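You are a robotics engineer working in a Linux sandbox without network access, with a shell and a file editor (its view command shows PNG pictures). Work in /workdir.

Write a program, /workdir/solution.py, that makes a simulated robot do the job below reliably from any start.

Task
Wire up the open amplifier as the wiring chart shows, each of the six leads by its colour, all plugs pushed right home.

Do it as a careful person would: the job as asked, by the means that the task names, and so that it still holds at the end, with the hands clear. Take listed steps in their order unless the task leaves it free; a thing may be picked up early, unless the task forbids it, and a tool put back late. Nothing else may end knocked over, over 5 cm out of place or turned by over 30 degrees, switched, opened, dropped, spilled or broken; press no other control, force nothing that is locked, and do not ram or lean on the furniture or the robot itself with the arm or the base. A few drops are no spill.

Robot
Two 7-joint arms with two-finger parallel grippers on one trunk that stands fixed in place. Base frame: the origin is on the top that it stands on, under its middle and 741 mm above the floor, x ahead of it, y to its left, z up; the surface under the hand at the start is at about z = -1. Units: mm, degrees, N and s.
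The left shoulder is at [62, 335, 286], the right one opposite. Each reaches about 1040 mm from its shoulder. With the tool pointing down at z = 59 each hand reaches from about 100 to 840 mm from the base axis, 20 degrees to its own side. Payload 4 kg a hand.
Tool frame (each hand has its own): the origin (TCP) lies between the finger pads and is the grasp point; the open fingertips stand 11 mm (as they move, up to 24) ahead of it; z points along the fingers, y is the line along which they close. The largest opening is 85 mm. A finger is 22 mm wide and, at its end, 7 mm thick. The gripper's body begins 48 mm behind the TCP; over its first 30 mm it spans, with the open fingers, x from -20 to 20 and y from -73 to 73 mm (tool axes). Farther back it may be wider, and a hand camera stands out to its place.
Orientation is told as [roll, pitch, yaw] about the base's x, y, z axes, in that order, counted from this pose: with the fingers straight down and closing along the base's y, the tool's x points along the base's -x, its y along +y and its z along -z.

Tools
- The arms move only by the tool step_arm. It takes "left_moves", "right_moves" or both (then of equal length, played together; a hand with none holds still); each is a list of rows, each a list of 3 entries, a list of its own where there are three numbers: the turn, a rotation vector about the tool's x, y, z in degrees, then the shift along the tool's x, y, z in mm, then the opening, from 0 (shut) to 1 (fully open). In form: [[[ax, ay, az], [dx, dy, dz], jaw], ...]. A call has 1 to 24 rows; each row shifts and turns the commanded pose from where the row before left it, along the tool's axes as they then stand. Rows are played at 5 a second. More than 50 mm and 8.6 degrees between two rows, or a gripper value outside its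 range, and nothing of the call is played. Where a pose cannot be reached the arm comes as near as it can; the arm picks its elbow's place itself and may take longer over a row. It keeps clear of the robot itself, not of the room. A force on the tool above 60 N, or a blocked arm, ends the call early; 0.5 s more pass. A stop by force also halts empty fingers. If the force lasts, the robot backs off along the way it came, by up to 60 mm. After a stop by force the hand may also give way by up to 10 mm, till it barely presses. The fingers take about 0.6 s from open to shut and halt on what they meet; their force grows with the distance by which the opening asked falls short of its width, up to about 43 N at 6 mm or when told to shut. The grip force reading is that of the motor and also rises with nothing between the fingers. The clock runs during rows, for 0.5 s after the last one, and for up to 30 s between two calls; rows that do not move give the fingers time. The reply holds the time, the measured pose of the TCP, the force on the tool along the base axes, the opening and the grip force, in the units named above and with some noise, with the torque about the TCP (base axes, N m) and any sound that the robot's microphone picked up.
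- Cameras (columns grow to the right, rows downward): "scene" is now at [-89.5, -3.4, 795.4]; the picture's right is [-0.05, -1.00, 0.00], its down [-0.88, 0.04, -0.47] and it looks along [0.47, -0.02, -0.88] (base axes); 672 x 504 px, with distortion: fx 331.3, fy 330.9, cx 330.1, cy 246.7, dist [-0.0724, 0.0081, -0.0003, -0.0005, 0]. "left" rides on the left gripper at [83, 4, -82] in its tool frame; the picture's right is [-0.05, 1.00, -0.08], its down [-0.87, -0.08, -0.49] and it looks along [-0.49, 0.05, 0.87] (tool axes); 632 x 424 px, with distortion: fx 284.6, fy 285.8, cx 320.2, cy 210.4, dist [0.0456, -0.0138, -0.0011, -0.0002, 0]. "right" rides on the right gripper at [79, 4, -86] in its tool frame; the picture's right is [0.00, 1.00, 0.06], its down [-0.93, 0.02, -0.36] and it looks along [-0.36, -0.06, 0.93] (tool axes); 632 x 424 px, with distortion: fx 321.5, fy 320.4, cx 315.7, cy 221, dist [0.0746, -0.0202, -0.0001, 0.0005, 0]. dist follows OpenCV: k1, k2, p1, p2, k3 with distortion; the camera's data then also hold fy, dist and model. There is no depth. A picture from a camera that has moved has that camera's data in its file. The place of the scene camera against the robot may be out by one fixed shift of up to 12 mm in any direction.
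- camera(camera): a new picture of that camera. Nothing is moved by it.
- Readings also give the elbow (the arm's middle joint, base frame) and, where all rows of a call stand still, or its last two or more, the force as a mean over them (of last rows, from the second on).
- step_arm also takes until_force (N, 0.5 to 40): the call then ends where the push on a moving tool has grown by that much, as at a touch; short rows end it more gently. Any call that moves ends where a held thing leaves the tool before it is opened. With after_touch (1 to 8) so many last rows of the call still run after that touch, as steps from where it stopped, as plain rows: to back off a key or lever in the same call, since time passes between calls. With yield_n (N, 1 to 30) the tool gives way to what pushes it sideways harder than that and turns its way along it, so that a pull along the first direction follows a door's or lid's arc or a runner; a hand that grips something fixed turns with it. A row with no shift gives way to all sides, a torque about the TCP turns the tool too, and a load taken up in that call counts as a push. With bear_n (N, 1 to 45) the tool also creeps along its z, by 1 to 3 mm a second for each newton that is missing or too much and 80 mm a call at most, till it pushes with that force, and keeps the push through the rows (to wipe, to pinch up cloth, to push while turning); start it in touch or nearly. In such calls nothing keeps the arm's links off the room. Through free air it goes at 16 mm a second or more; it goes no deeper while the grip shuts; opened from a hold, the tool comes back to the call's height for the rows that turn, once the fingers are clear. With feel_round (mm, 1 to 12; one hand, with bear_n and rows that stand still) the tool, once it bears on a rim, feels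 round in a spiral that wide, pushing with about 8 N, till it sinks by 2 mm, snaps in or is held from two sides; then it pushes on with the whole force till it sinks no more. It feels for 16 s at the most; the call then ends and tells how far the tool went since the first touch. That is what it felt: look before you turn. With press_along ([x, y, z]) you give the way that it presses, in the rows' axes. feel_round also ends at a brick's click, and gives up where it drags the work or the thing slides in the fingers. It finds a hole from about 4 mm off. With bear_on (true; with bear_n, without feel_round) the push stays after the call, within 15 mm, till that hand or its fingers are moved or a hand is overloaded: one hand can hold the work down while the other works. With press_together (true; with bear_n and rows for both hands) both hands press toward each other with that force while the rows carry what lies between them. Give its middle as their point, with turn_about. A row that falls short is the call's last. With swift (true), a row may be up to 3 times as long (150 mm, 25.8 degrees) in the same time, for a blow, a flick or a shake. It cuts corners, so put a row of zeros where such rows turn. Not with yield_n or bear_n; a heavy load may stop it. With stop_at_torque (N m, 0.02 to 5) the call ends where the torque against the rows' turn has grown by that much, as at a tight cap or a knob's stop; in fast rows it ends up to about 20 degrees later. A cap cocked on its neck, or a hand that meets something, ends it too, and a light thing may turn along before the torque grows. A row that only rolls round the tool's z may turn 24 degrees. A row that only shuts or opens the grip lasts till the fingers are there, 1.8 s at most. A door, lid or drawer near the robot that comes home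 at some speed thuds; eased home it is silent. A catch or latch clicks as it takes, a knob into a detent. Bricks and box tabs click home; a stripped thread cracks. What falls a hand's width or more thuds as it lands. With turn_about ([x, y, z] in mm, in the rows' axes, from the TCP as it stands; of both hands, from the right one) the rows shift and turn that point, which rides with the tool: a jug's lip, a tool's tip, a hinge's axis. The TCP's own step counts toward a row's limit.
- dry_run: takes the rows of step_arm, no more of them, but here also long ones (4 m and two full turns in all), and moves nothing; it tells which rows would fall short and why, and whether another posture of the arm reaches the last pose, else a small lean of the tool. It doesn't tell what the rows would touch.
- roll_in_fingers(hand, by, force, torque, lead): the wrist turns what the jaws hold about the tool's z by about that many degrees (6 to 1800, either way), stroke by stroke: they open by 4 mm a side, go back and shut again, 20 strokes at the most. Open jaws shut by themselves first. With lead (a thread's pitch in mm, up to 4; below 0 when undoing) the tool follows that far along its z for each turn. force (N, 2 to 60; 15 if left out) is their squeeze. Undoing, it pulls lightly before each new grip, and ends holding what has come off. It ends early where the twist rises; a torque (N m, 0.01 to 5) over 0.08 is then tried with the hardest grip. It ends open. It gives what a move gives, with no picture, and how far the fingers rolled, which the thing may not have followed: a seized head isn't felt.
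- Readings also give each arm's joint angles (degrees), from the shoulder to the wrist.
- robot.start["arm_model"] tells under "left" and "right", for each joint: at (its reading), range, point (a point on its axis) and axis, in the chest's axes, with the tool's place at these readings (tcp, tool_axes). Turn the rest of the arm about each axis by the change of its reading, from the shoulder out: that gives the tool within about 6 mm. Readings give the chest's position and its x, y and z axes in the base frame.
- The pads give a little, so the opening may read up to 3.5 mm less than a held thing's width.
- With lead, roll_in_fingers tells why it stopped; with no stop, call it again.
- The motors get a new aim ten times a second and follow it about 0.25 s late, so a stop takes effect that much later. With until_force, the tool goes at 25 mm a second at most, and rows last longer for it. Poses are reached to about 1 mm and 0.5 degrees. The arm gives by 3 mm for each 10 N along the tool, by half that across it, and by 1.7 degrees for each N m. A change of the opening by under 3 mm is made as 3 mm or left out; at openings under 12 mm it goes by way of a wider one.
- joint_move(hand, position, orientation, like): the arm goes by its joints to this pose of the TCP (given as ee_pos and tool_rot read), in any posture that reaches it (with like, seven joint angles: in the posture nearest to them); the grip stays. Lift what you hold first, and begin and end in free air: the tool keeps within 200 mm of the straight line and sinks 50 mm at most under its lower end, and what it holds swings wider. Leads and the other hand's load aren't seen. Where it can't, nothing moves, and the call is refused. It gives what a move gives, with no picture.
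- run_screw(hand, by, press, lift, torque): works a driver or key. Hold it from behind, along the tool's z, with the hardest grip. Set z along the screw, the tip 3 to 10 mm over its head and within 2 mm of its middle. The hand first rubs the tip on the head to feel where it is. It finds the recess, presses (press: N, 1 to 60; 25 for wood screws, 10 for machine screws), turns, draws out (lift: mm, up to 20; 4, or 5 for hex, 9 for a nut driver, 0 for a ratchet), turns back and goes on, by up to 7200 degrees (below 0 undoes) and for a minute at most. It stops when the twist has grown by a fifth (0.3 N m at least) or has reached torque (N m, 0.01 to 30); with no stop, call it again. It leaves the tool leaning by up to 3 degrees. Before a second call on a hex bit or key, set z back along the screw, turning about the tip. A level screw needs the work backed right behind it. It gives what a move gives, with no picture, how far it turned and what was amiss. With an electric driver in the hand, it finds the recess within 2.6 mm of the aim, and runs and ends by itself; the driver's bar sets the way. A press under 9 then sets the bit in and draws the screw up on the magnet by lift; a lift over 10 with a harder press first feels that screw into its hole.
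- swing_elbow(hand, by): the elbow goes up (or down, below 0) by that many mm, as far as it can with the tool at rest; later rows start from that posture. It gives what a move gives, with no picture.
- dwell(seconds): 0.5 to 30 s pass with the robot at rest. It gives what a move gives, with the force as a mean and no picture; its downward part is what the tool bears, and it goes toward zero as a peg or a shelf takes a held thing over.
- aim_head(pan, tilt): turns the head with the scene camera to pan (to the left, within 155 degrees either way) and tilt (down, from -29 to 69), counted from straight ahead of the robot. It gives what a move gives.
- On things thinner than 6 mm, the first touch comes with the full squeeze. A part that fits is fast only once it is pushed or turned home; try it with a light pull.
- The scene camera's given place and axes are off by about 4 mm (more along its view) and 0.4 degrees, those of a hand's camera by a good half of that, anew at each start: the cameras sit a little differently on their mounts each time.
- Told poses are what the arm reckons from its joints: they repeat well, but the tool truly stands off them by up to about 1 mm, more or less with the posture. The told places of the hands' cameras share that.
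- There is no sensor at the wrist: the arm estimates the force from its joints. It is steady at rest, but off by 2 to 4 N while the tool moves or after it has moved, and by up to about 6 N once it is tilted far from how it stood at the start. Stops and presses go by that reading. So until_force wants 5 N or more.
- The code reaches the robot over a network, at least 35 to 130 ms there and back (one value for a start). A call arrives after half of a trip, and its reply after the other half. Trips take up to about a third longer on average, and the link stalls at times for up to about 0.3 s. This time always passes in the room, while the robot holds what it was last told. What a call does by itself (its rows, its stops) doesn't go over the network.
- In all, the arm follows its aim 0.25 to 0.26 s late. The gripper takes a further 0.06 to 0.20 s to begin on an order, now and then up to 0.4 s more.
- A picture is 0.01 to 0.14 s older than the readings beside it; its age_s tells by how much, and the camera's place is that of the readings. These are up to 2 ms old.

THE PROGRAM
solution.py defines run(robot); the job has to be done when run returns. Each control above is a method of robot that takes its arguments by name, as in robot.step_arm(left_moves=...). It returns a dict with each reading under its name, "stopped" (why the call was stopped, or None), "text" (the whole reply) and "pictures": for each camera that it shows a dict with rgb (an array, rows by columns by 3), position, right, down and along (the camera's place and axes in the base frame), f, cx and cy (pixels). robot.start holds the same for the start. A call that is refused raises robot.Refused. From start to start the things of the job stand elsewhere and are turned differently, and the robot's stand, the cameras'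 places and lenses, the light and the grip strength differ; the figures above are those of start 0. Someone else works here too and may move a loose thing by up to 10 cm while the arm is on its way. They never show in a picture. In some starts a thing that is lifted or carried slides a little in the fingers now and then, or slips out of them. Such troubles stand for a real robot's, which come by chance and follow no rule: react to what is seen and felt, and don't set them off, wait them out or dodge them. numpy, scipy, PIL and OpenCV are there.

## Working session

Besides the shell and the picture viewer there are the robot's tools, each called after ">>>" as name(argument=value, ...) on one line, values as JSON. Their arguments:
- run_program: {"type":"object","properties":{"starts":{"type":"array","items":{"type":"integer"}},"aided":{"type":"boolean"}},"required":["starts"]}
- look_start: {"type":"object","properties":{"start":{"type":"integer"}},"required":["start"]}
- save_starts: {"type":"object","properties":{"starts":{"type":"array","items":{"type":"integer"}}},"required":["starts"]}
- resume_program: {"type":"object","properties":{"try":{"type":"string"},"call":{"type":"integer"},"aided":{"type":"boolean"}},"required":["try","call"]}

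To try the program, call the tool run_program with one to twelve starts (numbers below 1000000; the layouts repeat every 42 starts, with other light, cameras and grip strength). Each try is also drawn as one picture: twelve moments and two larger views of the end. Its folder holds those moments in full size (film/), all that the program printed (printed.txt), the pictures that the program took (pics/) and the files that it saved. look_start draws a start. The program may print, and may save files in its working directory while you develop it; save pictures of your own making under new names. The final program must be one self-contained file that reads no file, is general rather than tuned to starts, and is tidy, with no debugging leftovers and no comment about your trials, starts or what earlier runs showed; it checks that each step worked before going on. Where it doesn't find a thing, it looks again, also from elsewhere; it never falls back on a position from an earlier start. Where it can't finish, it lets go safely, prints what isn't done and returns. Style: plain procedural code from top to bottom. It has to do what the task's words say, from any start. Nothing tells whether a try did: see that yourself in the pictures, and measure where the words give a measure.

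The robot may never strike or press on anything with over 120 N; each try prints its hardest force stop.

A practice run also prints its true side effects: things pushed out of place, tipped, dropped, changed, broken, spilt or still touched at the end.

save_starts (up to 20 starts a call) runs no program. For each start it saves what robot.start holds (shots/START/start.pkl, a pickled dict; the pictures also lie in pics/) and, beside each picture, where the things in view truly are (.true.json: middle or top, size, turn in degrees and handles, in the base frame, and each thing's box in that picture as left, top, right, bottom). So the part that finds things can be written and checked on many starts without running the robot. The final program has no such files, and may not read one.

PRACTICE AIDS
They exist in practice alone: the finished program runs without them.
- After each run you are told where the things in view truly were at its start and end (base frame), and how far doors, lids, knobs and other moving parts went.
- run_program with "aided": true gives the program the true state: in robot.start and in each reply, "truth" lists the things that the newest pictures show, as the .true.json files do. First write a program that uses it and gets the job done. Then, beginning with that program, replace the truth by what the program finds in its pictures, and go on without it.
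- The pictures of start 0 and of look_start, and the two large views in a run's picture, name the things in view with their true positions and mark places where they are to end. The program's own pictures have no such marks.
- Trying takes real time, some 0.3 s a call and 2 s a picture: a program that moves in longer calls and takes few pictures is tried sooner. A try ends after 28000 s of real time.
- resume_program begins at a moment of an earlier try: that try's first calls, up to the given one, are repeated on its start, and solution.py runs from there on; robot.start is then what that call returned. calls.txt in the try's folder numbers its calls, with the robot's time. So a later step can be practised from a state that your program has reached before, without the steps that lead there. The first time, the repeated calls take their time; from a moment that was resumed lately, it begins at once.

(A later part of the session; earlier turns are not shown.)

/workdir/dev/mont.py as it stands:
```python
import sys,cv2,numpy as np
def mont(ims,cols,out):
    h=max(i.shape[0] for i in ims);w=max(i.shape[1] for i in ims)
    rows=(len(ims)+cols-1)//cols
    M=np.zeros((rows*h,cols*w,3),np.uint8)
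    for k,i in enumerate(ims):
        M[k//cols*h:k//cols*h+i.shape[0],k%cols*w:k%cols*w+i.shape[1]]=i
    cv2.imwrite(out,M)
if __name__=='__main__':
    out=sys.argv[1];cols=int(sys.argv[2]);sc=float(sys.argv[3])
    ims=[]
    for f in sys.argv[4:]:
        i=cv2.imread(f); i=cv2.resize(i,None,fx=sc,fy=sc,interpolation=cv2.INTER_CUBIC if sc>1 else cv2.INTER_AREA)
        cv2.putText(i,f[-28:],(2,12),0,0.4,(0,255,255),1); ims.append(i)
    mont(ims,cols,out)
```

```bash
cd /workdir && cat src/50_job.py dev/dbg.py dev/off.py
```

```text
# ---------------------------------------------------------------- handling the plugs

# Where the pin is tried, from the expected middle of the hole: (toward the hand, along the line of the fingers).
PROBES = ((0, 0), (2.2, 0), (-2.2, 0), (0, 2), (0, -2), (4.4, 0), (-4.4, 0), (6.6, 0), (-6.6, 0))
# Places on the bench, in the amplifier's measure, from which the leads are looked for.
LOOKOUTS = (((60, -290), "right"), ((-130, -270), "right"), ((-210, -70), "right"),
            ((-210, 70), "left"), ((-130, 270), "left"), ((70, 290), "left"))


def holds_plug(hand):
    return abs(W.reading[hand + "_finger_gap"] - 2 * PLUG_RADIUS * W.scale) < 2.0


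def look_at_bench(hand, point, distance):
    """Surveys the bench round a point, with the other hand if this one can't."""
    view = go_and_look(hand, on_bench(point), distance) or go_and_look(other(hand), on_bench(point), distance)
    if view:
        follow_amp(view)
        survey(view)
        update_heights()
    return view


def follow_amp(view):
    """Makes sure that the amplifier stands where it stood, and finds it again if it doesn't."""
    return True


def take_up(pick):
    """Closes the fingers on a plug that lies on the bench.  Gives the place of its face in the tool's frame, or None."""
    hand = pick.hand

    def pose_on(plug):
        return grip_pose(plug.face - pick.back * W.scale * plug.axis, plug.axis, UP, pick.lean, pick.flip,
                         PLUG_RADIUS * W.scale - 0.8)

    W.failures.append((hand, pick.plug.face - pick.back * W.scale * pick.plug.axis, pick.lean))
    p, R = pose_on(pick.plug)
    set_gap(hand, pick.gap)
    if not (rest(other(hand)) and travel(hand, pick.q, (stand_off(p, R), R))):
        return None
    plug = refine_plug(take(hand), pick.plug)
    if plug is None:
        return None
    p, R = pose_on(plug)
    if settle(hand, p + 15 * UP, R, 0.7):
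        follow(hand, [(p - 5 * UP, R)], 4.0, until_force=6)
        touch = measured_pose(hand)[0]
        if touch[2] < p[2] + 3.2:
            shift(hand, 0.8 * UP * (touch[2] < p[2] + 1))
            set_gap(hand, 0.0)
            if holds_plug(hand):
                plug = refine_plug(take(hand), plug) or plug
                p, R = measured_pose(hand)
                return (plug.face - p) @ R
            set_gap(hand, pick.gap)
    withdraw(hand)
    return None


def put_down(hand, p, R):
    """Lowers a held plug onto the bench and lets go."""
    follow(hand, [(p - 3 * UP, R)], 4.0, until_force=6)
    set_gap(hand, opening())
    withdraw(hand)


def move_plug(move):
    """Lays a plug in a better place."""
    hand, face = move.hand, take_up(move)
    if face is None:
        return
    p, R = measured_pose(hand)
    for end_p, end_R, end_q in move.onward:
        here, there = p + R @ face, end_p + end_R @ face
        stations = ((here, 0), (here + 25 * UP, 0), (here + 50 * UP, 0.1), (there + 50 * UP, 1), (there + 10 * UP, 1))
        poses = plan_carry(hand, face, stations, end_q, end_R)
        if poses:
            follow(hand, poses, 25.0)
            W.last_seen[move.plug.colour] = there
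            p, R = end_p, end_R
            break
    put_down(hand, p, R)


def route_to_socket(colour, here, option):
    """The stations of a plug's face from where it is to a point near its socket."""
    top = socket_top(option.socket)
    if option.way is None:
        near = top + 25 * unit((here - top) * [1, 1, 0])
        return ((here, 0), (here + 20 * UP, 0), (at_height(0.85 * here + 0.15 * top, top[2] + 65), 0.25),
                (at_height(0.5 * here + 0.5 * top, top[2] + 85), 0.85), (near + 60 * UP, 1))
    hang = top + LANDING_DISTANCE * W.scale * heading(option.way) + 30 * option.side
    corners = []
    if off_case(np.linspace(here, hang, 30)[4:-4]).min() == 0 and off_case(here) > 0:
        start, end = to_amp(here)[1], to_amp(hang)[1]
        corners = [from_amp((-CASE_HALF[0] - 45, np.clip(across, -CASE_HALF[1] - 30, CASE_HALF[1] + 30)), 0)
                   for across in (start, end)]
    plan = at_height([here] + corners + [hang], 0.0)
    under = cells(np.linspace(plan[:-1], plan[1:], 30))
    plan[:, 2] = W.bench + 265 * W.scale + np.clip(np.maximum(W.heights[2][under], W.loops[under]).max(), 30, 110)
    gone = np.r_[0, np.cumsum(norm(np.diff(plan, axis=0)))]
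    return ([(here, 0), (here + 40 * UP, 0)] + list(zip(plan, 0.3 + 0.5 * gone / gone[-1]))
            + [(at_height(hang, W.bench + 180 * W.scale), 0.9), (top + 70 * heading(option.way) + 70 * UP, 1)])


def sight_socket(hand, socket):
    """The top of a socket as the hand's camera sees it from where it is."""
    view = take(hand)
    holes = find_holes(view, 5)
    if not holes:
        return socket_top(socket)
    weights = np.array([[3.0 if hole[0] == socket else 1.5] for hole in holes])
    fit = least_squares(lambda x: np.r_[(hole_misses(view, holes, x) * weights).ravel(), x / 0.8], np.zeros(3),
                        loss="soft_l1", f_scale=2.0)
    return socket_top(socket) + fit.x


def push_home(hand, socket, face, R):
    """Finds the hole with the pin and pushes the plug in until it has snapped and bears."""
    seat = sight_socket(hand, socket) - R @ face
    pin = W.scale * (13 if socket in JACK_SOCKETS else 9)
    toward = unit(-R[:, 2] * [1, 1, 0])
    here = measured_pose(hand)[0]
    if not follow(hand, [(at_height(0.25 * here + 0.75 * seat, seat[2] + pin + 22), R)], 20.0):
        return False
    W.sounds = W.sounds.replace("snap", "")
    for along, across in PROBES:
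        at = seat + along * toward + across * R[:, 1]
        if not (settle(hand, at + (pin + 5) * UP, R) and holds_plug(hand)):
            return False
        shift(hand, -11 * UP, 3.0, until_force=7)
        if measured_pose(hand)[0][2] < seat[2] + pin - 2.5:
            for force in (24, 40, 40):
                shift(hand, -(pin + 10) * UP, 4.0, until_force=force)
                if "snap" in W.sounds:
                    shift(hand, -12 * UP, 4.0, until_force=force)
                    return True
        shift(hand, (seat[2] + pin + 5 - measured_pose(hand)[0][2]) * UP)
    return False


def deliver(hand, colour, face, options):
    """Takes a held plug to a socket and pushes it home.  Failing that, brings it back to where it was."""
    p, R = measured_pose(hand)
    for option in options[:24:2]:
        poses = plan_carry(hand, face, route_to_socket(colour, p + R @ face, option), option.q, option.R)
        if poses:
            break
    else:
        return False
    arrived = follow(hand, poses, 30.0)
    if option.way is not None:
        W.ground[W.ground == ground_code(colour)] = BARE
        W.plugs = [plug for plug in W.plugs if plug.colour != colour]
        W.last_seen[colour] = socket_top(option.socket) + 145 * heading(option.way)
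    if arrived and holds_plug(hand) and push_home(hand, option.socket, face, option.R):
        W.seated[option.socket] = colour
        W.ground[W.ground == ground_code(colour)] = BARE
        W.plugs = [plug for plug in W.plugs if plug.colour != colour]
        update_heights()
        return True
    if arrived and holds_plug(hand):
        follow(hand, poses[::-1], 30.0)
    return False


def plug_in(pick):
    hand, face = pick.hand, take_up(pick)
    if face is None:
        return
    p, R = measured_pose(hand)
    if not deliver(hand, pick.plug.colour, face, pick.onward) and norm(measured_pose(hand)[0] - p) < 45:
        put_down(hand, p, R)
    else:
        set_gap(hand, opening())
        withdraw(hand)


def working_hand():
    return max(HANDS, key=lambda hand: np.abs(joints(hand) - rest_posture(hand)).max())


def find_lead(colour, hand):
    """Takes a fresh look at a lead's loose plugs, and searches the bench if they are gone."""
    spots = [plug.face - 15 * plug.axis for plug in loose_plugs(colour)]
    if len(spots) == 2 and norm(spots[0] - spots[1]) < 130:
        spots = [np.mean(spots, 0)]
    if colour in W.last_seen:
        spots.insert(0, W.last_seen.pop(colour))
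    looks = [(hand, spot, distance) for distance in (230, 350) for spot in spots]
    wide = [(who, from_amp(place, 0), 340) for place, who in LOOKOUTS]
    if anchor_of(colour) is not None:
        wide = sorted(wide, key=lambda look: norm(look[1] - socket_top(anchor_of(colour))))[:2]
    for look in looks + wide:
        view = look_at_bench(*look)
        if any(plug.view is view for plug in loose_plugs(colour)):
            return True
    return False


def wire_lead(colour):
    """Works on one lead for as long as that gets on."""
    for _ in range(7):
        if not open_sockets(colour):
            return
        guess = best_pick(colour, deliveries(colour)) if loose_plugs(colour) and colour not in W.last_seen else None
        if not find_lead(colour, guess.hand if guess else working_hand()):
            return
        options = deliveries(colour)
        pick = best_pick(colour, options)
        least = min((option.cost for hand in HANDS for by_lean in options[hand] for option in by_lean), default=0)
        move = best_move(colour, options) if pick is None or pick.cost > least + 5.5 else None
        if move and (pick is None or move.cost + 2 < pick.cost):
            move_plug(move)
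        elif pick:
            plug_in(pick)
        else:
            return


# ---------------------------------------------------------------- the job

def set_up(robot):
    vars(W).clear()
    W.robot, W.reading, W.sounds, W.random = robot, robot.start, "", np.random.default_rng(0)
    W.arm = {hand: arm_model(robot.start, hand) for hand in HANDS}
    W.gap = dict.fromkeys(HANDS, FULL_GAP)
    W.camera_fix = {camera: np.zeros(6) for camera in HANDS + ("scene",)}
    W.white = dict.fromkeys(HANDS, np.array([1.05, 1.03, 0.92]))
    W.camera_mount = {hand: (robot.start["pictures"][hand]["position"] - measured_pose(hand)[0]) @ measured_pose(hand)[1]
                      for hand in HANDS}
    W.scale, W.bench, W.wiring, W.seated = 1.0, -3.0, None, {}
    W.plugs, W.last_seen, W.failures = [], {}, []
    W.clutter = np.zeros(MAP_XY.shape[:2], bool)
    W.ground = np.full(MAP_XY.shape[:2], UNSEEN, np.int8)


def study_bench():
    """Measures the amplifier with both hands' cameras, reads the chart and maps the leads."""
    if not spot_amp(as_view("scene", W.robot.start["pictures"]["scene"])):
        return False
    W.chart = SimpleNamespace(foot=W.amp_middle + [125, 0], yaw=0.0, scale=1.5, lean=np.radians(30))
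    update_heights()
    sightings, views = [], []
    for hand in HANDS:
        way = 1 if hand == "left" else -1
        colours = []
        for across, distance, yaw in ((0, 300, 0), (-60 * way, 240, way * np.pi / 2), (60 * way, 240, -way * np.pi / 2)):
            view = go_and_look(hand, from_amp((-20, across), SOCKET_HEIGHT + 5), distance, (0, -across / 120, -1), yaw)
            for search in (20, 5):
                holes = find_holes(view, search) if view else []
                if len(holes) > 3:
                    fit_amp(sightings + [(view, holes)], True)
            if len(holes) > 3:
                sightings.append((view, holes))
                colours += [hole[2] / hole[2].mean() for hole in holes]
                W.white[hand] = np.median(colours, 0)
        update_heights()
        for sideways in (0, 0.4, -0.4):
            if W.wiring is None:
                view = go_and_look(hand, at_height(W.amp_middle + [110, 0], W.bench + 150), 290, (1, sideways, -0.8), 0)
                score, chart = spot_chart(view) if view else (0, None)
                if score > 0.6:
                    W.chart, W.wiring = chart, read_chart(view, chart)
                    update_heights()
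        views += [go_and_look(hand, from_amp(place, 30), 320) for place, who in LOOKOUTS if who == hand]
    for view in filter(None, views):
        survey(view)
    update_heights()
    return len(sightings) > 1 and W.wiring is not None


def depth_in_case(colour):
    """How far a lead's sockets lie from the case's front: the far ones are wired while the way to them is free."""
    return SOCKETS[list(W.wiring[colour]), 0].mean() - 0.1 * np.abs(SOCKETS[list(W.wiring[colour]), 1]).mean()


def run(robot):
    set_up(robot)
    if not study_bench():
        print("Not done: the amplifier or its wiring chart could not be made out; no lead is plugged in.")
        return
    for _ in range(2):
        for colour in sorted(W.wiring, key=depth_in_case, reverse=True):
            wire_lead(colour)
    go_and_look(working_hand(), from_amp((-20, 0), 90), 300)
    for hand in HANDS:
        rest(hand)
    for colour in W.wiring:
        for socket in open_sockets(colour):
            print(f"Not done: the {colour} lead is not plugged into {SOCKET_NAMES[socket]}.")


# ---- debug wrappers
import pickle,time,traceback
_out=open('log.txt','w');_t0=time.time();_log=[];_truth={}
np.set_printoptions(precision=1,suppress=True,linewidth=220)
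def say(*a): print('%5.0f %4.0f'%(W.reading['time'],time.time()-_t0),*[round(float(x),2) if isinstance(x,(float,np.floating)) else x for x in a],file=_out,flush=True)
def wrap(name,after):
    f=globals()[name]
    def g(*a,**k):
        r=f(*a,**k);after(r,*a,**k);return r
    globals()[name]=g
class Counted:
    def __init__(s,r): s.r=r;s.n=0
    def __getattr__(s,k):
        f=getattr(s.r,k)
        if k in('start','Refused'): return f
        def g(**kw):
            s.n+=1
            try: r=f(**kw)
            except s.r.Refused as e: say('  REFUSED',k,e);raise
            if k=='dry_run' and 'fall short' in r['text']: say('  dry',r['text'][:170])
            elif k!='dry_run' and k!='camera' and (r['stopped'] and 'until_force' not in kw or 'out of reach' in r['text']): say('  STOP',k,r['stopped'] or r['text'][-200:])
            if r.get('heard'): say('  heard',r['heard'])
            return r
        return g
def take(camera):
    r=W.robot.camera(camera=camera);pic=r['pictures'][camera]
    _log.append((camera,pic,{k:v for k,v in W.reading.items() if k not in('pictures','truth')},r.get('truth')))
    _truth['now']=r.get('truth') or [];_truth['n']=W.robot.n
    return as_view(camera,pic)
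def tr(colour): return [(t['centre'],t.get('tilt')) for t in _truth.get('now',[]) if t['name']==colour+' plug']
def hd(a): return int(np.degrees(np.arctan2(a[1],a[0])))
def pl(p): return '%s %s h%d s%.2f'%(p.colour,p.face[:2].round(),hd(p.axis),p.score)
wrap('study_bench',lambda r:say('study',r,W.amp_middle,np.degrees(W.amp_yaw),W.bench,'%.3f'%W.scale,[W.camera_fix[h][:3] for h in HANDS],W.wiring,[pl(p) for p in W.plugs]))
wrap('find_lead',lambda r,c,h:(_truth.update(c=c),say('find',c,r,'#%d'%_truth['n'],[pl(p) for p in loose_plugs(c)],tr(c))))
wrap('best_pick',lambda r,c,o:say('  pick',r and (r.hand,pl(r.plug),'lean %d gap %d cost %.1f onward %.1f sock %d'%(r.lean,r.gap,r.cost,r.onward[0].cost,r.onward[0].socket))))
wrap('best_move',lambda r,c,o:say('  move',r and (r.hand,pl(r.plug),'back %d lean %d flip %d cost %.1f'%(r.back,r.lean,r.flip,r.cost),r.onward[0][0])))
wrap('refine_plug',lambda r,v,p:say('    refine #%d'%_truth['n'],r and ((r.face-p.face)[:2],hd(r.axis)-hd(p.axis))))
def _tu(r,pick):
    h=pick.hand;p,R=measured_pose(h);c=p+R@[-11*np.sign(pick.lean*pick.flip),0,FINGERTIP]
    say('  take_up',r,'gap',W.reading[h+'_finger_gap'],'corner z',c[2]-W.bench,tr(pick.plug.colour),'call',W.robot.n)
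wrap('take_up',_tu)
wrap('travel',lambda r,h,*a:r or say('  travel failed',h))
wrap('go_and_look',lambda r,h,t,*a:r or say('  no view',h,t))
wrap('plan_carry',lambda r,*a:r or say('  no carry'))
wrap('route_to_socket',lambda r,c,here,o:say('  route sock',o.socket,'side',hd(o.side),'way',o.way is not None and int(np.degrees(o.way)),o.q.round()))
wrap('sight_socket',lambda r,h,s:say('  sight #%d'%_truth['n'],r-socket_top(s),[x[0] for x in find_holes(as_view(h,_log[-1][1]),5)]) or _truth.update(top=r))
_ph=push_home
def push_home(hand,socket,face,R):
    _truth['face']=face;r=_ph(hand,socket,face,R);_truth.pop('face');say('  PUSH',socket,r,'call',W.robot.n);return r
def _sh(r,h,by,*a,**k):
    if 'face' in _truth and k:
        p,R=measured_pose(h);e=p+R@_truth['face']-_truth['top'];say('    probe',k.get('until_force'),np.array([e@unit(-R[:,2]*[1,1,0]),e@R[:,1],e[2]]),W.reading[h+'_contact_force'],W.reading[h+'_finger_gap'])
wrap('shift',_sh)
def _ss(r,h,s):
    p,R=measured_pose(h);f=p+R@_truth['face'];c=f+UP*W.scale*(9.8 if s<4 else 11.8)
    for x,t in tr(_truth['c']):
        e=np.array(x)-c
        if norm(e)<30: say('    true in hand',np.array([e@unit(-R[:,2]*[1,1,0]),e@R[:,1],e[2]]),'tilt',t)
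wrap('sight_socket',_ss)
_run=run
def run(robot):
    try: _run(Counted(robot));say('END',W.seated)
    except Exception: traceback.print_exc(file=_out);_out.flush();raise
    finally: pickle.dump((_log,{k:v for k,v in vars(W).items() if k not in('robot','heights','loops','reading','clutter','plugs')}),open('log.pkl','wb'))
import pickle,glob,sys,time
sys.path.insert(0,'dev')
from mont import mont
exec(''.join(open(f).read() for f in sorted(glob.glob('src/*.py'))))
np.set_printoptions(precision=2,suppress=True,linewidth=200)
def load(d):
    log,w=pickle.load(open(d+'/log.pkl','rb'))
    vars(W).clear();vars(W).update(w);W.clutter=np.zeros(MAP_XY.shape[:2],bool);update_heights()
    V=[]
    for cam,pic,rd,tr in log:
        W.reading=rd;v=as_view(cam,pic);v.truth=tr;v.reading=rd;V.append(v)
    return V
```

```bash
cd /workdir && cat src/30_see.py
```

```text
# ---------------------------------------------------------------- pictures

# The middle of what a hand's camera sees past the fingers, in the tool's axes.
SIGHT = unit([-0.21, 0.0, 1.0])


def as_view(camera, told):
    view = SimpleNamespace(camera=camera, rgb=np.asarray(told["rgb"], np.float32), place=np.array(told["position"]),
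                           axes=np.array([told["right"], told["down"], told["along"]]),
                           focal=np.array([told["f"], told.get("fy", told["f"])]),
                           centre=np.array([told["cx"], told["cy"]]), dist=told.get("dist", np.zeros(5)))
    view.free = np.ones(view.rgb.shape[:2], np.uint8)
    if camera in HANDS:
        p, R = measured_pose(camera)
        half = W.reading[camera + "_finger_gap"] / 2
        tip = FINGERTIP - 12 * (2 * half / FULL_GAP) ** 2
        pad = box_points((-12, 12), (half - 0.5, half + 10), (tip - 38, tip + 1), 99)
        knuckle = box_points((-18, 18), (half + 2, half + 26), (tip - 56, tip - 40), 99)
        link = np.vstack([knuckle, box_points((-19, 19), (14, 58 + half / 2), (-62, -56), 99)])
        for part in (pad, np.vstack([pad[pad[:, 2] < 0], knuckle]), link):
            for way in (1, -1):
                outline = project(view, p + (part * [1, way, 1]) @ R.T)
                cv2.fillConvexPoly(view.free, cv2.convexHull(np.rint(outline).astype(np.int32)), 0)
    return view


def take(camera):
    return as_view(camera, W.robot.camera(camera=camera)["pictures"][camera])


def project(view, points):
    """Pixels of base-frame points, with what is known of the error in the camera's mounting taken out."""
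    fix = W.camera_fix[view.camera]
    seen = ((points - view.place) @ view.axes.T - fix[:3]) @ Rotation.from_rotvec(fix[3:]).as_matrix()
    x, y = np.moveaxis(np.clip(seen[..., :2] / np.maximum(seen[..., 2:], 1e-3), -1.6, 1.6), -1, 0)
    k1, k2, p1, p2, k3 = view.dist
    r2 = x * x + y * y
    radial = 1 + r2 * (k1 + r2 * (k2 + r2 * k3))
    return view.centre + view.focal * np.stack([x * radial + 2 * p1 * x * y + p2 * (r2 + 2 * x * x),
                                                y * radial + p1 * (r2 + 2 * y * y) + 2 * p2 * x * y], -1)


def sample(view, points):
    """The colours at a sheet of points, and which of the points are in the picture and not behind the fingers."""
    pixels = project(view, points).astype(np.float32)
    return (cv2.remap(view.rgb, pixels, None, cv2.INTER_LINEAR, borderMode=cv2.BORDER_REPLICATE),
            cv2.remap(view.free, pixels, None, cv2.INTER_NEAREST) > 0)


def in_sight(eye, points):
    """Whether nothing that is known to stand on the bench lies between low points and an eye."""
    ray = eye - points
    clear = np.ones(ray.shape[:-1], bool)
    for rise in (0, 12, 24, 32, 52, 100, 170, 260):
        on_ray = points + ray * np.minimum(rise / ray[..., 2:], 1)
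        clear &= W.heights[0][cells(on_ray)] < on_ray[..., 2] - W.bench + (-4 if rise else 1)
    return clear


def go_and_look(hand, target, distance, sight=-UP, yaw=None):
    """A picture of a point, taken as nearly as may be along the given line of sight and with the given yaw."""
    g = grid(np.radians(np.arange(0, 360, 20)), (-0.5, -0.25, 0, 0.25, 0.5), (-0.5, -0.25, 0, 0.25, 0.5), (1, 1.25))
    g = g.reshape(-1, 4)
    level = turn(UP, g[:, 0]) @ TOOL_DOWN
    along = unit(unit(sight) + at_height(g[:, 1:3], 0.0))
    spin = np.cross(level @ SIGHT, along)
    R = Rotation.from_rotvec(unit(spin) * np.arcsin(norm(spin))[:, None]).as_matrix() @ level
    eye = target - distance * g[:, 3:] * along
    p = eye - R @ W.camera_mount[hand]
    q, cost = postures(hand, p, R)
    tips, body, loops = hand_clearance(hand, p, R, FULL_GAP)
    cost += np.where((np.minimum(tips, body) > 35) & (loops > 10) & in_sight(eye, target), 0, np.inf)
    cost += 4 * norm(g[:, 1:3]) + 4 * g[:, 3] + np.abs(q - joints(hand)).max(-1) / 90
    if yaw is not None:
        cost -= 3 * np.cos(g[:, 0] - yaw)
    for i in np.argsort(cost)[:8]:
        if np.isfinite(cost[i]) and rest(other(hand)) and travel(hand, q[i], (p[i], R[i])):
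            if W.gap[hand] < FULL_GAP:
                set_gap(hand, FULL_GAP)
            return take(hand)
    return None


# ---------------------------------------------------------------- the amplifier and its chart

def features(rgb):
    """Two colour differences and the local contrast: what stays the same under any light."""
    log = np.log(rgb.astype(np.float32) + 12)
    light = 0.6 * log.mean(-1)
    return np.dstack([log[..., 0] - log[..., 1], log[..., 2] - log[..., 1], light - cv2.blur(light, (15, 15))])


def drawing(xy, as_chart):
    """How the amplifier, or its drawing on the chart, looks at nominal places."""
    rgb = np.full(xy.shape[:-1] + (3,), 240 if as_chart else 120, np.float32)
    if as_chart:
        rgb[in_box(xy, CASE_PARTS[0][0])] = 205
    for box, colour in BOARDS:
        rgb[in_box(xy, box)] = 0.45 * np.array(colour) + 125 if as_chart else colour
    if not as_chart:
        rgb[np.abs(xy[..., None, :] - SOCKETS).max(-1).min(-1) < 9] = (190, 190, 175)
    return features(cv2.GaussianBlur(rgb, (0, 0), 1.5))


def spot_amp(view):
    """Finds the amplifier roughly by the pattern of its boards."""
    xy = grid(np.arange(-40, 760, 3), np.arange(-600, 900, 3))
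    seen = features(sample(view, at_height(xy, W.bench + 32))[0])
    patch = grid(np.arange(-180, 181, 3), np.arange(-180, 181, 3))
    finds = []
    for yaw in np.radians(np.arange(-45, 46, 3)):
        local = patch @ turn(UP, yaw)[:2, :2]
        mask = in_box(local, CASE_PARTS[0][0], -7).astype(np.float32)
        match = np.nan_to_num(cv2.matchTemplate(seen, drawing(local, False), cv2.TM_CCOEFF_NORMED, mask=mask),
                              posinf=0, neginf=0)
        finds.append((match.max(), yaw, xy[np.unravel_index(match.argmax(), match.shape)] + 180))
    score, yaw, middle = max(finds, key=lambda find: find[0])
    if score > 0.55:
        W.amp_yaw, W.amp_middle = yaw, middle
    return score > 0.55


def find_holes(view, search, sockets=None):
    """The empty sockets that the picture shows near where they are expected: numbers, pixels and colours."""
    step = 0.4
    span = step * np.arange(-round((search + 7.2) / step), round((search + 7.2) / step) + 1)
    radius = norm(grid(np.arange(-18, 19), np.arange(-18, 19))) * step
    holes = []
    for socket in set(range(len(SOCKETS))) - set(W.seated) if sockets is None else sockets:
        rgb, free = sample(view, from_amp(SOCKETS[socket] + grid(span, span), SOCKET_HEIGHT))
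        pattern = np.clip(radius - (2.3 if socket in JACK_SOCKETS else 3.25), -0.6, 0.6).astype(np.float32)
        match = cv2.matchTemplate(rgb.min(-1), pattern, cv2.TM_CCOEFF_NORMED)
        i, j = np.unravel_index(match.argmax(), match.shape)
        if match[i, j] < 0.8 or min(i, j) == 0 or max(i, j) == len(match) - 1 or not free[i:i + 37, j:j + 37].all():
            continue
        fine = [(a - c) / (2 * (a + c - 2 * b)) for a, b, c in (match[i - 1:i + 2, j], match[i, j - 1:j + 2])]
        place = SOCKETS[socket] + span[[i + 18, j + 18]] + step * np.array(fine)
        holes.append((socket, project(view, from_amp(place, SOCKET_HEIGHT)),
                      np.median(rgb[i:i + 37, j:j + 37][radius > 5], 0)))
    return holes


def hole_misses(view, holes, offset):
    return project(view, socket_top([hole[0] for hole in holes]) + offset) - [hole[1] for hole in holes]


def fit_amp(sightings, calibrate):
    """Fits the amplifier's place to the holes seen in pictures.

    With calibrate, also its size, the bench's height and the errors in the mounting of the hands' cameras.
    """
    before = np.r_[W.amp_middle, 150 * W.amp_yaw, W.bench]
    spread = np.array([2.0, 2.0, 3.5, 0.004, 0.004, 0.004])

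    def misses(x):
        W.amp_middle, W.amp_yaw = x[:2], x[2] / 150
        if calibrate:
            W.bench, W.scale = x[3], 1 + 0.06 * x[4]
            W.camera_fix.update(zip(HANDS, x[5:17].reshape(2, 6) * spread))
        return np.vstack([hole_misses(*seen, 0.5 * offset) for seen, offset in zip(sightings, x[17:].reshape(-1, 3))])

    fit = least_squares(lambda x: np.r_[misses(x).ravel() / 0.15, (x[:4] - before) / 20, x[4:]],
                        np.r_[before, np.zeros(13 + 3 * len(sightings))], loss="soft_l1", f_scale=2.0)
    return np.median(norm(misses(fit.x)))


def chart_points(xy, chart):
    slope = np.sin(chart.lean) * heading(chart.yaw) + np.cos(chart.lean) * UP
    return at_height(chart.foot, W.bench) + chart.scale * ((xy[..., :1] - CHART_SHEET[0]) * slope
                                                           + xy[..., 1:] * heading(chart.yaw + np.pi / 2))


def spot_chart(view):
    """Finds how the chart stands behind the amplifier."""
    xy = grid(np.arange(-99, 106, 3), np.arange(-168, 169, 3))

    def plain(image):
        return unit((image - image.mean((0, 1))).ravel())

    def chart_of(x):
        return SimpleNamespace(foot=x[:2], yaw=x[2] / 200, scale=x[3] / 150, lean=x[4] / 200)

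    def misses(x, blur):
        rgb = sample(view, chart_points(xy, chart_of(x)))[0]
        return np.r_[plain(features(cv2.GaussianBlur(rgb, (0, 0), blur))) - wanted, (x[3:] - (183, 105)) / 400]

    wanted = plain(drawing(xy, True))
    guesses = grid(W.amp_middle[0] + np.arange(90, 290, 20), W.amp_middle[1] + np.arange(-120, 121, 24),
                   [0], [183], [105]).reshape(-1, 5)
    fits = []
    for x in sorted(guesses, key=lambda x: norm(misses(x, 4)))[:3]:
        for blur in (3, 1.5):
            x = least_squares(lambda y: misses(y - 1000, blur), x + 1000, diff_step=1e-3, max_nfev=25).x - 1000
        fits.append((1 - norm(misses(x, 1.5)) ** 2 / 2, chart_of(x)))
    return max(fits, key=lambda fit: fit[0])


def read_chart(view, chart):
    """The two sockets of each colour, by the dots on the chart; None if any of them is in doubt."""
    rgb, free = sample(view, chart_points(SOCKETS[:, None] + grid((-2, 0, 2), (-2, 0, 2)).reshape(-1, 2), chart))
    unlike = norm(tint(view, np.median(rgb, 1))[:, None] - np.repeat(list(TINTS.values()), 2, 0))
    sockets, slots = linear_sum_assignment(unlike)
    if not free.all() or (unlike[sockets, slots] > unlike.min(1) + 0.03).any():
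        return None
    return {colour: tuple(sockets[slots // 2 == k].tolist()) for k, colour in enumerate(TINTS)}


# ---------------------------------------------------------------- the leads

TINTS = {"white": (-0.01, -0.01), "yellow": (0.195, 0.24), "red": (0.44, 0.02), "green": (-0.2, 0.2),
         "blue": (-0.24, -0.23), "purple": (0.005, -0.195)}
BENCH_TINT = np.array([-0.045, 0.012])
# What a cell of the ground map holds; the leads' colours count up from 1.
UNSEEN, FOREIGN, BARE = -2, -1, 0


def ground_code(colour):
    return 1 + list(TINTS).index(colour)


def tint(view, rgb):
    """Colours without their brightness, against the cream of the sockets."""
    balanced = rgb / W.white[view.camera] + 1
    return balanced @ np.array([[1, 0], [-0.5, 0.866], [-0.5, -0.866]]) / balanced.sum(-1, keepdims=True)


def likeness(view, rgb, free, colour, step):
    """For each point of a sheet, from 0 to 1, whether it has a lead's colour."""
    if colour == "white":
        light = (rgb / W.white[view.camera]).min(-1)
        filled = np.where(free, light, np.median(light[free]) if free.any() else 0)
        around = cv2.medianBlur(np.clip(filled, 1, 255).astype(np.uint8), 2 * int(30 / step) + 1)
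        strength = (light / around - 1) / 0.7
        astray = norm(tint(view, rgb) - TINTS[colour]) / 0.055
    else:
        seen, wanted = tint(view, rgb) - BENCH_TINT, TINTS[colour] - BENCH_TINT
        strength = seen @ wanted / (wanted @ wanted)
        astray = norm(seen - strength[..., None] * wanted) / (0.035 + 0.12 * norm(seen))
    return (np.clip((strength - 0.25) / 0.4, 0, 1) * np.clip((1.4 - astray) / 0.4, 0, 1) * free).astype(np.float32)


def plug_points(face, axis, places):
    """Points given as (along the axis from the face, to the left) on plugs that lie flat."""
    return face[..., None, :] + W.scale * (places[:, :1] * axis[..., None, :]
                                           + places[:, 1:] * np.cross(UP, axis)[..., None, :])


def find_plugs(colour, share, corner):
    """The plugs in a top view with one point to the millimetre: a body with a sleeve and a cord at one end."""
    thick = cv2.filter2D(share, -1, disc(4) / disc(4).sum())
    near_cord = cv2.dilate(share, disc(3))
    parts = ((share, (-22, -17, -12, -7, -3), (-4.5, 0, 4.5), 1.0), (share, (-27, -29, -31), (-1.5, 1.5), 0.5),
             (near_cord, (-36, -40, -44), (0,), 0.3), (share, (-22, -17, -12, -7, -3), (-9, 9), -0.7),
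             (share, (3, 5), (-5.5, 5.5), -0.4), (share, (-29, -32), (-6.5, 6.5), -0.3), (share, (5, 16), (0,), -0.2))
    middles = 2 * np.argwhere(thick[::2, ::2] > 0.75)
    if not 0 < len(middles) < 4000:
        return []
    axis = heading(np.radians(np.arange(0, 360, 7.5)))
    face = at_height(middles, 0.0)[:, None] + PLUG_BODY / 2 * W.scale * axis
    means = []
    for image, along, across, _ in parts:
        points = plug_points(face, axis, grid(along, across).reshape(-1, 2))
        means.append(ndimage.map_coordinates(image, [points[..., 0], points[..., 1]], order=1).mean(-1))
    score = sum(mean * part[3] for mean, part in zip(means, parts)) * (means[0] > 0.7) * (means[1] > 0.4)
    plugs = []
    while score.max() > 1.15:
        i, j = np.unravel_index(score.argmax(), score.shape)
        plugs.append(SimpleNamespace(colour=colour, face=corner + face[i, j], axis=axis[j], score=score[i, j]))
        score[segment_distance(middles, face[i, j, :2], (face[i, j] - 30 * axis[j])[:2]) < 9] = 0
    return plugs


def opened(mask, radius):
    """What is left of a mask where a disc of so many cells' radius fits into it."""
    return cv2.morphologyEx(mask.astype(np.uint8), cv2.MORPH_OPEN, disc(radius)) > 0


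def survey(view):
    """Enters what a picture shows of the bench in the maps and in the list of loose plugs."""
    low, high = cells(view.place - 340), cells(view.place + 340)
    window = np.s_[low[0]:high[0], low[1]:high[1]]
    level = W.bench + PLUG_RADIUS * W.scale
    coarse = at_height(MAP_XY[window], level)
    seen = sample(view, coarse)[1] & (unit(view.place - coarse)[..., 2] > 0.64) & (off_case(coarse) < 330)
    seen &= in_sight(view.place, coarse) | W.clutter[window]
    if not seen.any():
        return
    fine = coarse[0, 0] + at_height(grid(*(np.arange(2 * size) for size in seen.shape)), 0.0)
    rgb, free = sample(view, fine)
    free &= np.kron(ndimage.binary_dilation(seen, iterations=2), np.ones((2, 2), bool))
    tints = tint(view, cv2.blur(rgb, (5, 5))[::2, ::2])
    bench = np.median(np.vstack([tints[seen & (norm(tints - BENCH_TINT) < 0.035)], BENCH_TINT]), 0)
    off_bench = cv2.medianBlur(norm(tints - bench).astype(np.float32), 5)
    wide = opened(ndimage.binary_fill_holes(opened(off_bench > 0.03, 2) & (W.heights[0][window] == 0) | W.clutter[window]
                                            & (off_bench > 0.03)), 8)
    wide = cv2.dilate(wide.astype(np.uint8), disc(3)) > 0
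    ground = np.where(off_bench < 0.03, BARE, FOREIGN)
    plugs = []
    for colour in TINTS:
        share = likeness(view, rgb, free, colour, 1.0)
        pieces, _ = ndimage.label(share > 0.3, np.ones((3, 3)))
        ground[((np.bincount(pieces.ravel()) > 40)[pieces] & (pieces > 0))[::2, ::2] & ~wide] = ground_code(colour)
        for plug in find_plugs(colour, share, coarse[0, 0]):
            distance = norm(coarse - plug.face + 12 * plug.axis)
            if plug.score > 1.68 or (not wide[distance < 8].any() and (off_bench[distance < 35] < 0.03).mean() > 0.3):
                plugs.append(plug)
    W.ground[window][seen] = ground[seen]
    gaudy = ndimage.binary_fill_holes(opened(wide & (off_bench > 0.13), 2))
    W.clutter[window][seen] = (gaudy & (off_case(coarse) > 60))[seen]
    whole = np.zeros_like(W.clutter)
    whole[window] = ndimage.binary_erosion(seen, iterations=3)
    kept = [old for old in W.plugs if not whole[cells([old.face, old.face - 35 * old.axis])].all()
            and all(norm(old.face - new.face) > 9 for new in plugs)]
    for plug in plugs:
        plug.view = view
    W.plugs = kept + plugs


def refine_plug(view, plug):
    """The plug's outline fitted to a close picture, or None if it does not lie there."""
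    places = grid(np.arange(-50, 25, 0.5), np.arange(-30, 30, 0.5))
    points = plug_points(plug.face, plug.axis, places.reshape(-1, 2)).reshape(places.shape[:2] + (3,))
    rgb, free = sample(view, points)
    share = likeness(view, rgb, free, plug.colour, 0.5)
    used = free & in_box(places, (-37, 8, -13, 13))
    left = np.cross(UP, plug.axis)
    ray = view.place - plug.face + 12 * plug.axis
    slant_along, slant_across = ray @ plug.axis / ray[2], ray @ left / ray[2]

    def outline(x):
        along, across = ((places[used] - x[:2]) @ turn(UP, x[2] / 20)[:2, :2]).T
        stretch = np.hypot(1, slant_across)
        along, across = along - slant_along * slant_across * across / stretch ** 2, np.abs(across) / stretch
        bulge = abs(slant_along) * np.sqrt(np.maximum(PLUG_RADIUS ** 2 - across ** 2, 0)) / stretch
        body = np.maximum(across - PLUG_RADIUS, np.abs(along + PLUG_BODY / 2) - PLUG_BODY / 2 - bulge)
        tail = np.maximum(across - np.interp(-along - PLUG_BODY, (0, PLUG_SLEEVE, 9), (4, 2.8, 1.5)), along + 20)
        return 1 / (1 + np.exp(np.minimum(body, tail) / 0.45))

    if used.sum() < 1500:
        return None
    guess = min(grid(range(-4, 5, 2), range(-4, 5, 2), [0]).reshape(-1, 3), key=lambda x: norm(outline(x) - share[used]))
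    x = least_squares(lambda x: outline(x) - share[used], guess + 0.1, loss="soft_l1", f_scale=0.3).x
    if outline(x).sum() < 700 or outline(x) @ share[used] < 0.65 * outline(x).sum():
        return None
    return SimpleNamespace(colour=plug.colour, face=plug.face + W.scale * (x[0] * plug.axis + x[1] * left),
                           axis=turn(UP, x[2] / 20) @ plug.axis, score=plug.score, view=view)
```

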